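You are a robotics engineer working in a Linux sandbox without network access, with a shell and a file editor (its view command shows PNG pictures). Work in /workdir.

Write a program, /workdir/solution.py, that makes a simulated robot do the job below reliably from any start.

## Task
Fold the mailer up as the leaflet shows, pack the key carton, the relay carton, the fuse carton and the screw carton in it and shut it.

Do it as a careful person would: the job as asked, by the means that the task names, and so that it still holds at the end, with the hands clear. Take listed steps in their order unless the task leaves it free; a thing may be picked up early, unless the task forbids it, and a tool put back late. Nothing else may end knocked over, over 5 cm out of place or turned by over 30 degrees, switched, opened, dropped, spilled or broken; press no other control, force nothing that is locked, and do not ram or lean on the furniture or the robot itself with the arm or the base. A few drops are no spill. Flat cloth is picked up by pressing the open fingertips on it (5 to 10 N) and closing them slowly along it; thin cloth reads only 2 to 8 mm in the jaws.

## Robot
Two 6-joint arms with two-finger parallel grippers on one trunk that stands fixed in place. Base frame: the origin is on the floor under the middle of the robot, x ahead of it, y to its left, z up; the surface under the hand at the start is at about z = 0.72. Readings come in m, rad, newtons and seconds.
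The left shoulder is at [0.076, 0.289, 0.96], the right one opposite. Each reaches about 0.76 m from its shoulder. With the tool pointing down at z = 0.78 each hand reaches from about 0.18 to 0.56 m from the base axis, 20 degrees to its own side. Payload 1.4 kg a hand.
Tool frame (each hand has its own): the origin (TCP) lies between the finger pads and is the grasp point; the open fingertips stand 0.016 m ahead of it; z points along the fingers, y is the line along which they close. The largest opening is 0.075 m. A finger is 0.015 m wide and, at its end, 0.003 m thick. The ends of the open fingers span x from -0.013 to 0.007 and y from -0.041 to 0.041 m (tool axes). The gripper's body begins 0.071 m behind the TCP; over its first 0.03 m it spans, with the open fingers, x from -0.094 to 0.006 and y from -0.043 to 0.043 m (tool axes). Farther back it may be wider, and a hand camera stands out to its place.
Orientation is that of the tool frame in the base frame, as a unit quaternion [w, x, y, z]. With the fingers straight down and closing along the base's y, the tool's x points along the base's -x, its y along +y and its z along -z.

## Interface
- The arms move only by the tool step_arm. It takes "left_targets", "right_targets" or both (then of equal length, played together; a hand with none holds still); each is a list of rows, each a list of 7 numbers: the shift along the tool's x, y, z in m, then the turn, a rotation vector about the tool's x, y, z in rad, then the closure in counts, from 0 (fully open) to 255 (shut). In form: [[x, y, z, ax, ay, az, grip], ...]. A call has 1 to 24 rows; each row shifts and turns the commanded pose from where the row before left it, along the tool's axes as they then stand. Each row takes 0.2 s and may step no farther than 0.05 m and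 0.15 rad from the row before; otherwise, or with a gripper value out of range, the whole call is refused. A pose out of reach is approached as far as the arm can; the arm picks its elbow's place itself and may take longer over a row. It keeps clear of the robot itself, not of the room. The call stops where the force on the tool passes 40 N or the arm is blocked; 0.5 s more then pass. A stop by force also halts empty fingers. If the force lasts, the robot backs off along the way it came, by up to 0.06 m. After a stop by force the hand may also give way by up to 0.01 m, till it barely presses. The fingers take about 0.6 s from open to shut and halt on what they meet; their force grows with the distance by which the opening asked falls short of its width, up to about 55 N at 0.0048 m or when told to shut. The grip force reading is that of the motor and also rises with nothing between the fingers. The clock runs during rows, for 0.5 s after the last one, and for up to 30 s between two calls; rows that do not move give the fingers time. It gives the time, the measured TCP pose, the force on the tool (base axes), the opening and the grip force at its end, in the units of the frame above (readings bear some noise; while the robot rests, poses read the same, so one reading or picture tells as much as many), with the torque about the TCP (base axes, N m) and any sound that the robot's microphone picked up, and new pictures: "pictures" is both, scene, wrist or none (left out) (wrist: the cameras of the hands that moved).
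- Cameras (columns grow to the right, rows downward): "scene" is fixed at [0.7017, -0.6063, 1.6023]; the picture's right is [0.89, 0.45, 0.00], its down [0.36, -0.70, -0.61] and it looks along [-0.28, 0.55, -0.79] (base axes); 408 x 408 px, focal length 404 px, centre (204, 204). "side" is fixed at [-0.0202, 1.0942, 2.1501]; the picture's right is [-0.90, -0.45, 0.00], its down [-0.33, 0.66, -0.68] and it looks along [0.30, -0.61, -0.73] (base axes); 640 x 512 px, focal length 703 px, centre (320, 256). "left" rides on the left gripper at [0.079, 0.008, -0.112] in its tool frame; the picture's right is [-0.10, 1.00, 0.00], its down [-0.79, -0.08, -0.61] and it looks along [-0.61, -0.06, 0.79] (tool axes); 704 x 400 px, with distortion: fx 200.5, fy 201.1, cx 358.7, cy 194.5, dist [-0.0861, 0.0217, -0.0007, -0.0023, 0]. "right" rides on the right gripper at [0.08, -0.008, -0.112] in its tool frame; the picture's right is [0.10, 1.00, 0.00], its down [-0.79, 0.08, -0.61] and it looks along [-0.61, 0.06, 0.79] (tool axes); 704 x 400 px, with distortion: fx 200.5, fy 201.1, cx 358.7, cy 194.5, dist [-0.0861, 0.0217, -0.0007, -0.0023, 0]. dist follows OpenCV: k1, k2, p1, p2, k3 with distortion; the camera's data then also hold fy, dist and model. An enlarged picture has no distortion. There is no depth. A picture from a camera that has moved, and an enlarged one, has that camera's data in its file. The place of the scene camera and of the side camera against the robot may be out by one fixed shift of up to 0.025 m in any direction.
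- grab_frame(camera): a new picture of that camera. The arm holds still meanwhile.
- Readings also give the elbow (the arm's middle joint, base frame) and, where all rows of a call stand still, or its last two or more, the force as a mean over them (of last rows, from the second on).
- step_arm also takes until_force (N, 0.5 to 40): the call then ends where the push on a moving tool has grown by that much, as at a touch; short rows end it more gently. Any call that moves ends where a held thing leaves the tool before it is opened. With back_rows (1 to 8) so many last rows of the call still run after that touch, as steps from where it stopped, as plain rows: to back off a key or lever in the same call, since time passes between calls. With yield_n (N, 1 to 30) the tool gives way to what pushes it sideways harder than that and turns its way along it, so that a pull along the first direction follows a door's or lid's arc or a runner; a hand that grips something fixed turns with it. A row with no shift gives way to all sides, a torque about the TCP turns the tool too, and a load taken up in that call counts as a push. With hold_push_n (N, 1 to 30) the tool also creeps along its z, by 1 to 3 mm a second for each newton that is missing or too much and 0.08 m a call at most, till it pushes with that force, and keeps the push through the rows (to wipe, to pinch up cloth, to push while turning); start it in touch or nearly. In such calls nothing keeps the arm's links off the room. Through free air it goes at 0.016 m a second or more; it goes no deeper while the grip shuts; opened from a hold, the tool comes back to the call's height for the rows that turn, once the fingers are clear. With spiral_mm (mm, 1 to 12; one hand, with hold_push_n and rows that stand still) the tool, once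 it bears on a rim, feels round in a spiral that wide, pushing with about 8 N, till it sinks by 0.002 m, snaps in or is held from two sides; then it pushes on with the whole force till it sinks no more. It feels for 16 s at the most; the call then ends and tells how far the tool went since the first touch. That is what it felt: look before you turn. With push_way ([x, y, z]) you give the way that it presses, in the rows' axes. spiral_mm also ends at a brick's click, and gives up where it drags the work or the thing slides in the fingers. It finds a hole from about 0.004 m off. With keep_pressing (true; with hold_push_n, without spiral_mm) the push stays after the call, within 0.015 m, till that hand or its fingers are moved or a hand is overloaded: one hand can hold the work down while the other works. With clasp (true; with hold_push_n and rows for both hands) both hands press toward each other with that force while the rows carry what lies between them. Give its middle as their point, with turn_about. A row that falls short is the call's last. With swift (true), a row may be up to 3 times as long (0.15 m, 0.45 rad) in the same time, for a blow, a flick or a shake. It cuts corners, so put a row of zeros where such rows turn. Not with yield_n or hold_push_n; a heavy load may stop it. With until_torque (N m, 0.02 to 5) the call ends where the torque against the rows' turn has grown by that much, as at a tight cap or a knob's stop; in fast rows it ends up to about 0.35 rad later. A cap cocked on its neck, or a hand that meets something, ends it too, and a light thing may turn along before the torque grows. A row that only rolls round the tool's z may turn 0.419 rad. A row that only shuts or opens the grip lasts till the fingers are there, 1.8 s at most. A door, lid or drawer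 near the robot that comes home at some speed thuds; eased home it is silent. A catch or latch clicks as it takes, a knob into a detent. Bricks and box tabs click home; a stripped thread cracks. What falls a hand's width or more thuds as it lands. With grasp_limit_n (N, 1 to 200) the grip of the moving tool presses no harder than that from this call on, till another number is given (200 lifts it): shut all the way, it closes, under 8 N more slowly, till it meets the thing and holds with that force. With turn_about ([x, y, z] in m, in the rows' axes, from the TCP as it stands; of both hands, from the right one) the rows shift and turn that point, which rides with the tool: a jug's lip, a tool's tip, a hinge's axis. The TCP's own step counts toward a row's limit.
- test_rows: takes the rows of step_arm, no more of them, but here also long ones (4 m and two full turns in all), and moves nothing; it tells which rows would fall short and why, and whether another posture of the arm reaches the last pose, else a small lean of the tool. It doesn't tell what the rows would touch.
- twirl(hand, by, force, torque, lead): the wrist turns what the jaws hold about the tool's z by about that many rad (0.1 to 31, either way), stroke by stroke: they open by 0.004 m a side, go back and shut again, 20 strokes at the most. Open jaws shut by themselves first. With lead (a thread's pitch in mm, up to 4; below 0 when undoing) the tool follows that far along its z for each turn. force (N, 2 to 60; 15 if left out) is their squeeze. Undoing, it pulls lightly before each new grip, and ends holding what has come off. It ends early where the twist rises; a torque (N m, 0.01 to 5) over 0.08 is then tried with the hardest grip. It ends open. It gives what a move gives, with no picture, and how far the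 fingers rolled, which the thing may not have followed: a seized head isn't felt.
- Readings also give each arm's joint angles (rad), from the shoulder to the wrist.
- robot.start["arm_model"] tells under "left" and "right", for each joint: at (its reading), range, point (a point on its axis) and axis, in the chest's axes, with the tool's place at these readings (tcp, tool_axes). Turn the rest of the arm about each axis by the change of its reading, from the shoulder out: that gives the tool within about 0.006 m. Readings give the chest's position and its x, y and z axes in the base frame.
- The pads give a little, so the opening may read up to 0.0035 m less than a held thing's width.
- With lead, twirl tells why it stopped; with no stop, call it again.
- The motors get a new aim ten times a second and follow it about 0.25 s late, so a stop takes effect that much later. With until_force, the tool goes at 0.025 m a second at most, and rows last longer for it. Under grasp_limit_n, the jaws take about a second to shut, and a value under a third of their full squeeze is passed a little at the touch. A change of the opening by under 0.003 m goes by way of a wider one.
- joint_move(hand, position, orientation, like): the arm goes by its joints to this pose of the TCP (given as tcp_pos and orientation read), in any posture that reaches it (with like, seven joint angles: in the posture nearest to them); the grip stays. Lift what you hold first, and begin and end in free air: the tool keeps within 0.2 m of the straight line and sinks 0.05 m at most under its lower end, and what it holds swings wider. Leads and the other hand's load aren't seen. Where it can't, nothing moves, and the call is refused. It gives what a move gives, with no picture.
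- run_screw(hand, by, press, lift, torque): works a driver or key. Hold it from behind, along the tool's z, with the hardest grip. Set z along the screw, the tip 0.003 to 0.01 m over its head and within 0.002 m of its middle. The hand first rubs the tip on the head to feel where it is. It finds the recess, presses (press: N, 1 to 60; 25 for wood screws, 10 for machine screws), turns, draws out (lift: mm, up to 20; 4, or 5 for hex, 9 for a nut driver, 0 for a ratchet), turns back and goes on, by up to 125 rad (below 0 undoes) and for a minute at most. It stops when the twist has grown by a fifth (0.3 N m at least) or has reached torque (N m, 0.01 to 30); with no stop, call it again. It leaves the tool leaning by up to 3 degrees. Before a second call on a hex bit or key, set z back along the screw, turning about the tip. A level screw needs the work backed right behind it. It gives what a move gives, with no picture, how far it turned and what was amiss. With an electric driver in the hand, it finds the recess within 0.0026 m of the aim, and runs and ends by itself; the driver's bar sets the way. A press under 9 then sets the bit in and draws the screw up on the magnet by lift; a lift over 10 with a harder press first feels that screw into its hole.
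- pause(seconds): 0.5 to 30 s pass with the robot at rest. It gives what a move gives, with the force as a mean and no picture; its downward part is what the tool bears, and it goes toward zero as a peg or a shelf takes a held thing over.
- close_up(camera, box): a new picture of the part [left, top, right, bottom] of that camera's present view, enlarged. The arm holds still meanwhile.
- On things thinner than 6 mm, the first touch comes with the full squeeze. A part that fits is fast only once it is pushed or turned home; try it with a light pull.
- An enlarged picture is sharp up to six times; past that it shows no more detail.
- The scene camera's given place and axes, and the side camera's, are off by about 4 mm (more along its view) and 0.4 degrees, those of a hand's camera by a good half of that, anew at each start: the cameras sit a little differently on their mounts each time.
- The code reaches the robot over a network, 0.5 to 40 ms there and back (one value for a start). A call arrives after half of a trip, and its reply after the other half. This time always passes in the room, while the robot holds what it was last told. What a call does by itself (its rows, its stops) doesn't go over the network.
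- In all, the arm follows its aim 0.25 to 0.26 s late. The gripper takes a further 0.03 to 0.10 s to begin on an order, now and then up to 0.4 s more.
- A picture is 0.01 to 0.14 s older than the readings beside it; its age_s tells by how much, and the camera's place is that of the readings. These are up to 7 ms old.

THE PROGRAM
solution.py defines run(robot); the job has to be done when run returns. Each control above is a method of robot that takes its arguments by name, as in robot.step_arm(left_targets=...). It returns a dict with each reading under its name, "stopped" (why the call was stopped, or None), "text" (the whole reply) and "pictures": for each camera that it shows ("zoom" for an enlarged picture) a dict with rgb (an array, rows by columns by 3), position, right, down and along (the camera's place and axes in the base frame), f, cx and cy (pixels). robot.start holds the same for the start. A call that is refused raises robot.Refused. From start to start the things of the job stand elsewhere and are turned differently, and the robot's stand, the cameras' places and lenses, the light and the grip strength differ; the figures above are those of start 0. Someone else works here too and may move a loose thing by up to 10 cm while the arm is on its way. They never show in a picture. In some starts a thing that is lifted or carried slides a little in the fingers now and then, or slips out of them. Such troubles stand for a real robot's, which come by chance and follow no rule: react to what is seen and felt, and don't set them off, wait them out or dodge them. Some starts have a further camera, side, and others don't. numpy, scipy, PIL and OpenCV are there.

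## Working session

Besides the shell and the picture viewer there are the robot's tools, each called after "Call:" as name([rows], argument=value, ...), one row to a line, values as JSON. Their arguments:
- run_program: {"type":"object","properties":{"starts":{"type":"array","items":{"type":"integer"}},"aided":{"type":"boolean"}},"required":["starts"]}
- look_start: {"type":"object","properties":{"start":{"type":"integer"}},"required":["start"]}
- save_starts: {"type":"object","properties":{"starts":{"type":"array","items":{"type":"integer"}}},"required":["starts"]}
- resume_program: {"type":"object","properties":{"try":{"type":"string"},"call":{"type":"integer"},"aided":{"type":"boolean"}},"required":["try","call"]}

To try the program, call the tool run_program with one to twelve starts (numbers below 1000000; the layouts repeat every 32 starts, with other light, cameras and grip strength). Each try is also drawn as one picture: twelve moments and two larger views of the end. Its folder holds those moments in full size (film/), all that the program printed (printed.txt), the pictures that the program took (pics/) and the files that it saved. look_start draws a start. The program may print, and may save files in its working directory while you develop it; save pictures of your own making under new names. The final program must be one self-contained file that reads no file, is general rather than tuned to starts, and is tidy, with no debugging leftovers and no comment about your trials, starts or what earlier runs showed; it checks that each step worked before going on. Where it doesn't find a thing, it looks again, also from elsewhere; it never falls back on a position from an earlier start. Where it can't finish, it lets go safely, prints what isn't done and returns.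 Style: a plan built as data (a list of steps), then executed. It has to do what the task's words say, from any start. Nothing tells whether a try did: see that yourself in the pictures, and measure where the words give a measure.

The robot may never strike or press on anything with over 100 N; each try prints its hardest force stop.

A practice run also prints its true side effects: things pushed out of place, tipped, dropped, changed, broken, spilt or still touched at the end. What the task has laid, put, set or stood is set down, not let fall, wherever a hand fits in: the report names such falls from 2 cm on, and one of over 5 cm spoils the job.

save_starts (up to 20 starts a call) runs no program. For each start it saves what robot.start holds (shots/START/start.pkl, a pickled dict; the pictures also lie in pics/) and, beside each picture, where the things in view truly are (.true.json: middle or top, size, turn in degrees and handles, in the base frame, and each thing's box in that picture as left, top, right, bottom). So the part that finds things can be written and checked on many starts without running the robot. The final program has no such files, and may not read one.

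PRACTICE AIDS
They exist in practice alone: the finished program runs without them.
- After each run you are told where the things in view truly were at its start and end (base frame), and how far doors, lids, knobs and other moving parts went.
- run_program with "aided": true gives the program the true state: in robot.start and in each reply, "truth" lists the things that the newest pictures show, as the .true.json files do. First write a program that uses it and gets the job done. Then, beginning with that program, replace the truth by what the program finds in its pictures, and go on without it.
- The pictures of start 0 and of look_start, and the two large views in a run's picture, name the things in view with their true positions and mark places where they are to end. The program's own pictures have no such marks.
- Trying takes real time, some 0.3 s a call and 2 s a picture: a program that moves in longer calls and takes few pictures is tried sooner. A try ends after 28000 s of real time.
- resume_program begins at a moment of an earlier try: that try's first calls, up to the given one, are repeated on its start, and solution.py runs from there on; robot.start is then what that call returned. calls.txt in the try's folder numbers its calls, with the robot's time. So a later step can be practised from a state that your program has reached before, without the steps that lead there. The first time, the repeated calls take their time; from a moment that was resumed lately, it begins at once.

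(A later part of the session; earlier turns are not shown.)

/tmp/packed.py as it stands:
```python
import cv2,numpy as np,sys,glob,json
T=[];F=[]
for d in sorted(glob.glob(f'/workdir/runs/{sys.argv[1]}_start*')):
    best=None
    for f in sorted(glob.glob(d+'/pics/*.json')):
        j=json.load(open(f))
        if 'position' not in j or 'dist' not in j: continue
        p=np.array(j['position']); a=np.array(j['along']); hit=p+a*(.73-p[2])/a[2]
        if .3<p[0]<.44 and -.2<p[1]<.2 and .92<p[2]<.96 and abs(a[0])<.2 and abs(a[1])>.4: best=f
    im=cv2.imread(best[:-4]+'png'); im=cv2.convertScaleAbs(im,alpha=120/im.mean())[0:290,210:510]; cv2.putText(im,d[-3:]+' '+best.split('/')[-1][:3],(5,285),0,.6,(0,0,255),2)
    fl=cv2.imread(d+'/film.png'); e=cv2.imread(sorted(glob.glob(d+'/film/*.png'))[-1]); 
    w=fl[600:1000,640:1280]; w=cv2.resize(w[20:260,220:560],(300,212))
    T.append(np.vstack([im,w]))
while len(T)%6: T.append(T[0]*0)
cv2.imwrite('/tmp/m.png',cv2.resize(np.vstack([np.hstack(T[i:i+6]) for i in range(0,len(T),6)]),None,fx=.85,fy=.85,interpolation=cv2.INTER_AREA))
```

```bash
cd /workdir; cmp solution.py dev/final_107.py && echo same; python3 /tmp/packed.py 107; grep -n "#" solution.py | grep -v "# ------" | cut -c1-190; grep -nE "open\(['\"]|pickle|truth|import " solution.py
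```

```text
same
100:STIFFNESS = np.array([80, 80, 80, 10, 10, 10]) * 1e3      # N mm / rad
101:FLEX = np.array([.5, .5, 4, 4, 4, 4]) * 1e-6              # rad / N mm, beyond the encoders
102:DRAG = np.array([4, 13, 8, 6, 8, 6]) * 1e-3               # rad by which friction holds a joint back
103:SHOULDER_TORQUE = 9300                                    # N mm; with more, the arm counts as blocked
104:STRAIGHT = .52                                            # rad; with a straighter elbow, friction reads as a great force
107:SHOULDER = np.array([60, 300])                            # the left arm's upright axis
220:        q = q if np.abs(q - self.goal).max() > 5e-4 else self.goal      # a row that only grips must not move at all
229:# Its frame: the origin under the middle of the floor, x to the right, y toward the lid.
658:CARTONS = {  # length, width between the fingers, height
870:# Side 1 is the right, side -1 the left. Waypoints are written for the right hand and mirrored for the left.
1012:SWEPT = ((0, 0, 400, 300), (130, 190, 260, 100), (0, -15, 660, 60))     # middle and size of where the hands go low
1430:# Card springs back to about half of its bend, so each panel is bent well beyond square.
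1528:BACK_SWING = (  # wall angle, x, radius, depth, stance
1552:EAR_SWING = {  # ear angle, depth, stance
2:import itertools
3:import re
4:from collections import defaultdict, namedtuple
5:from contextlib import contextmanager, suppress
7:import cv2
8:import numpy as np
9:from scipy.ndimage import distance_transform_edt
10:from scipy.optimize import least_squares
11:from scipy.spatial.distance import cdist
12:from scipy.spatial.transform import Rotation
```

View /tmp/m.png

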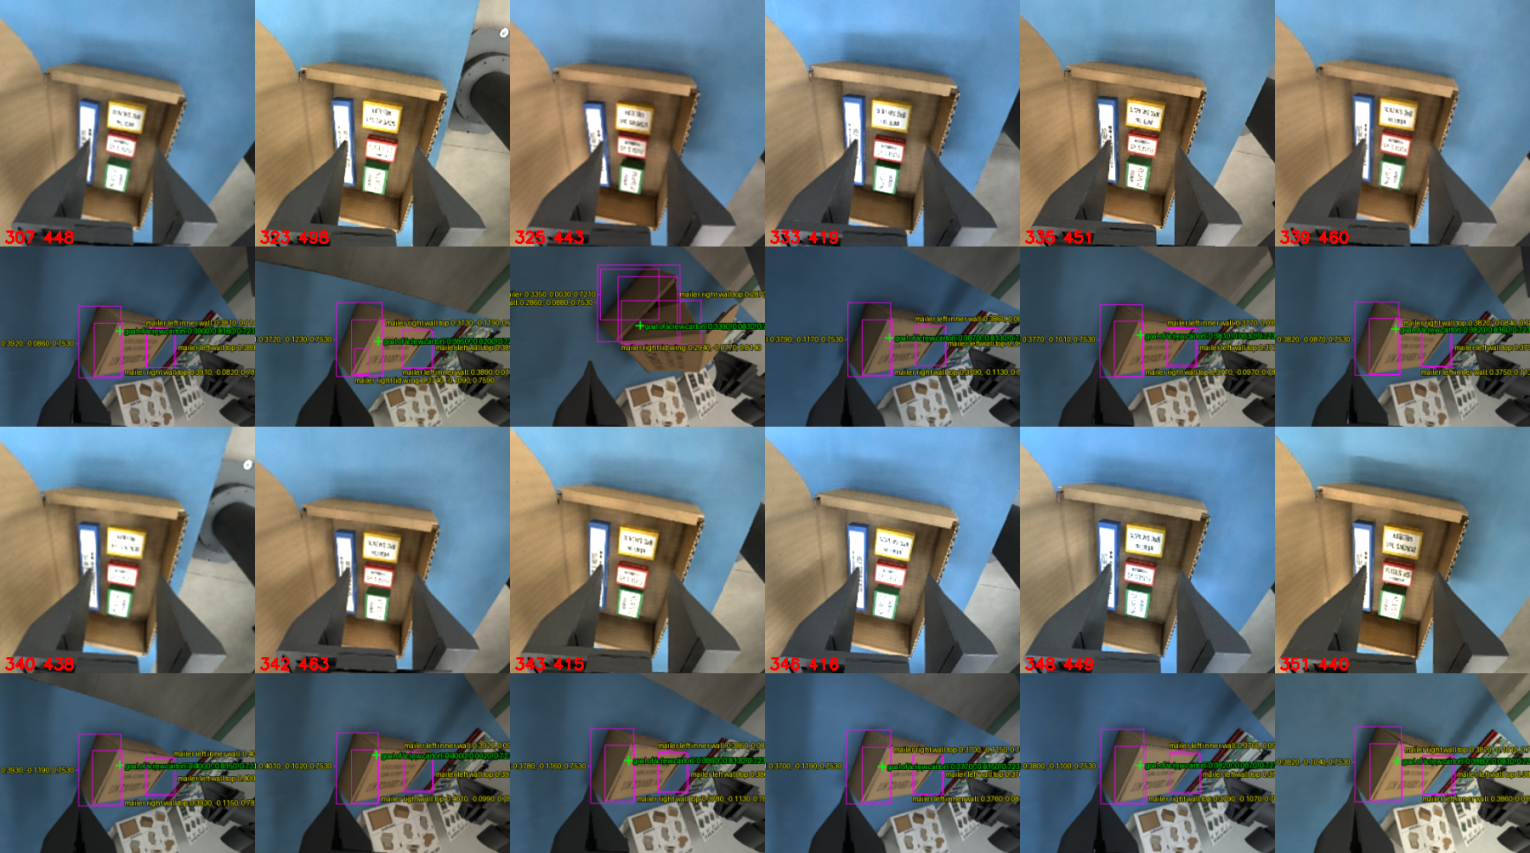

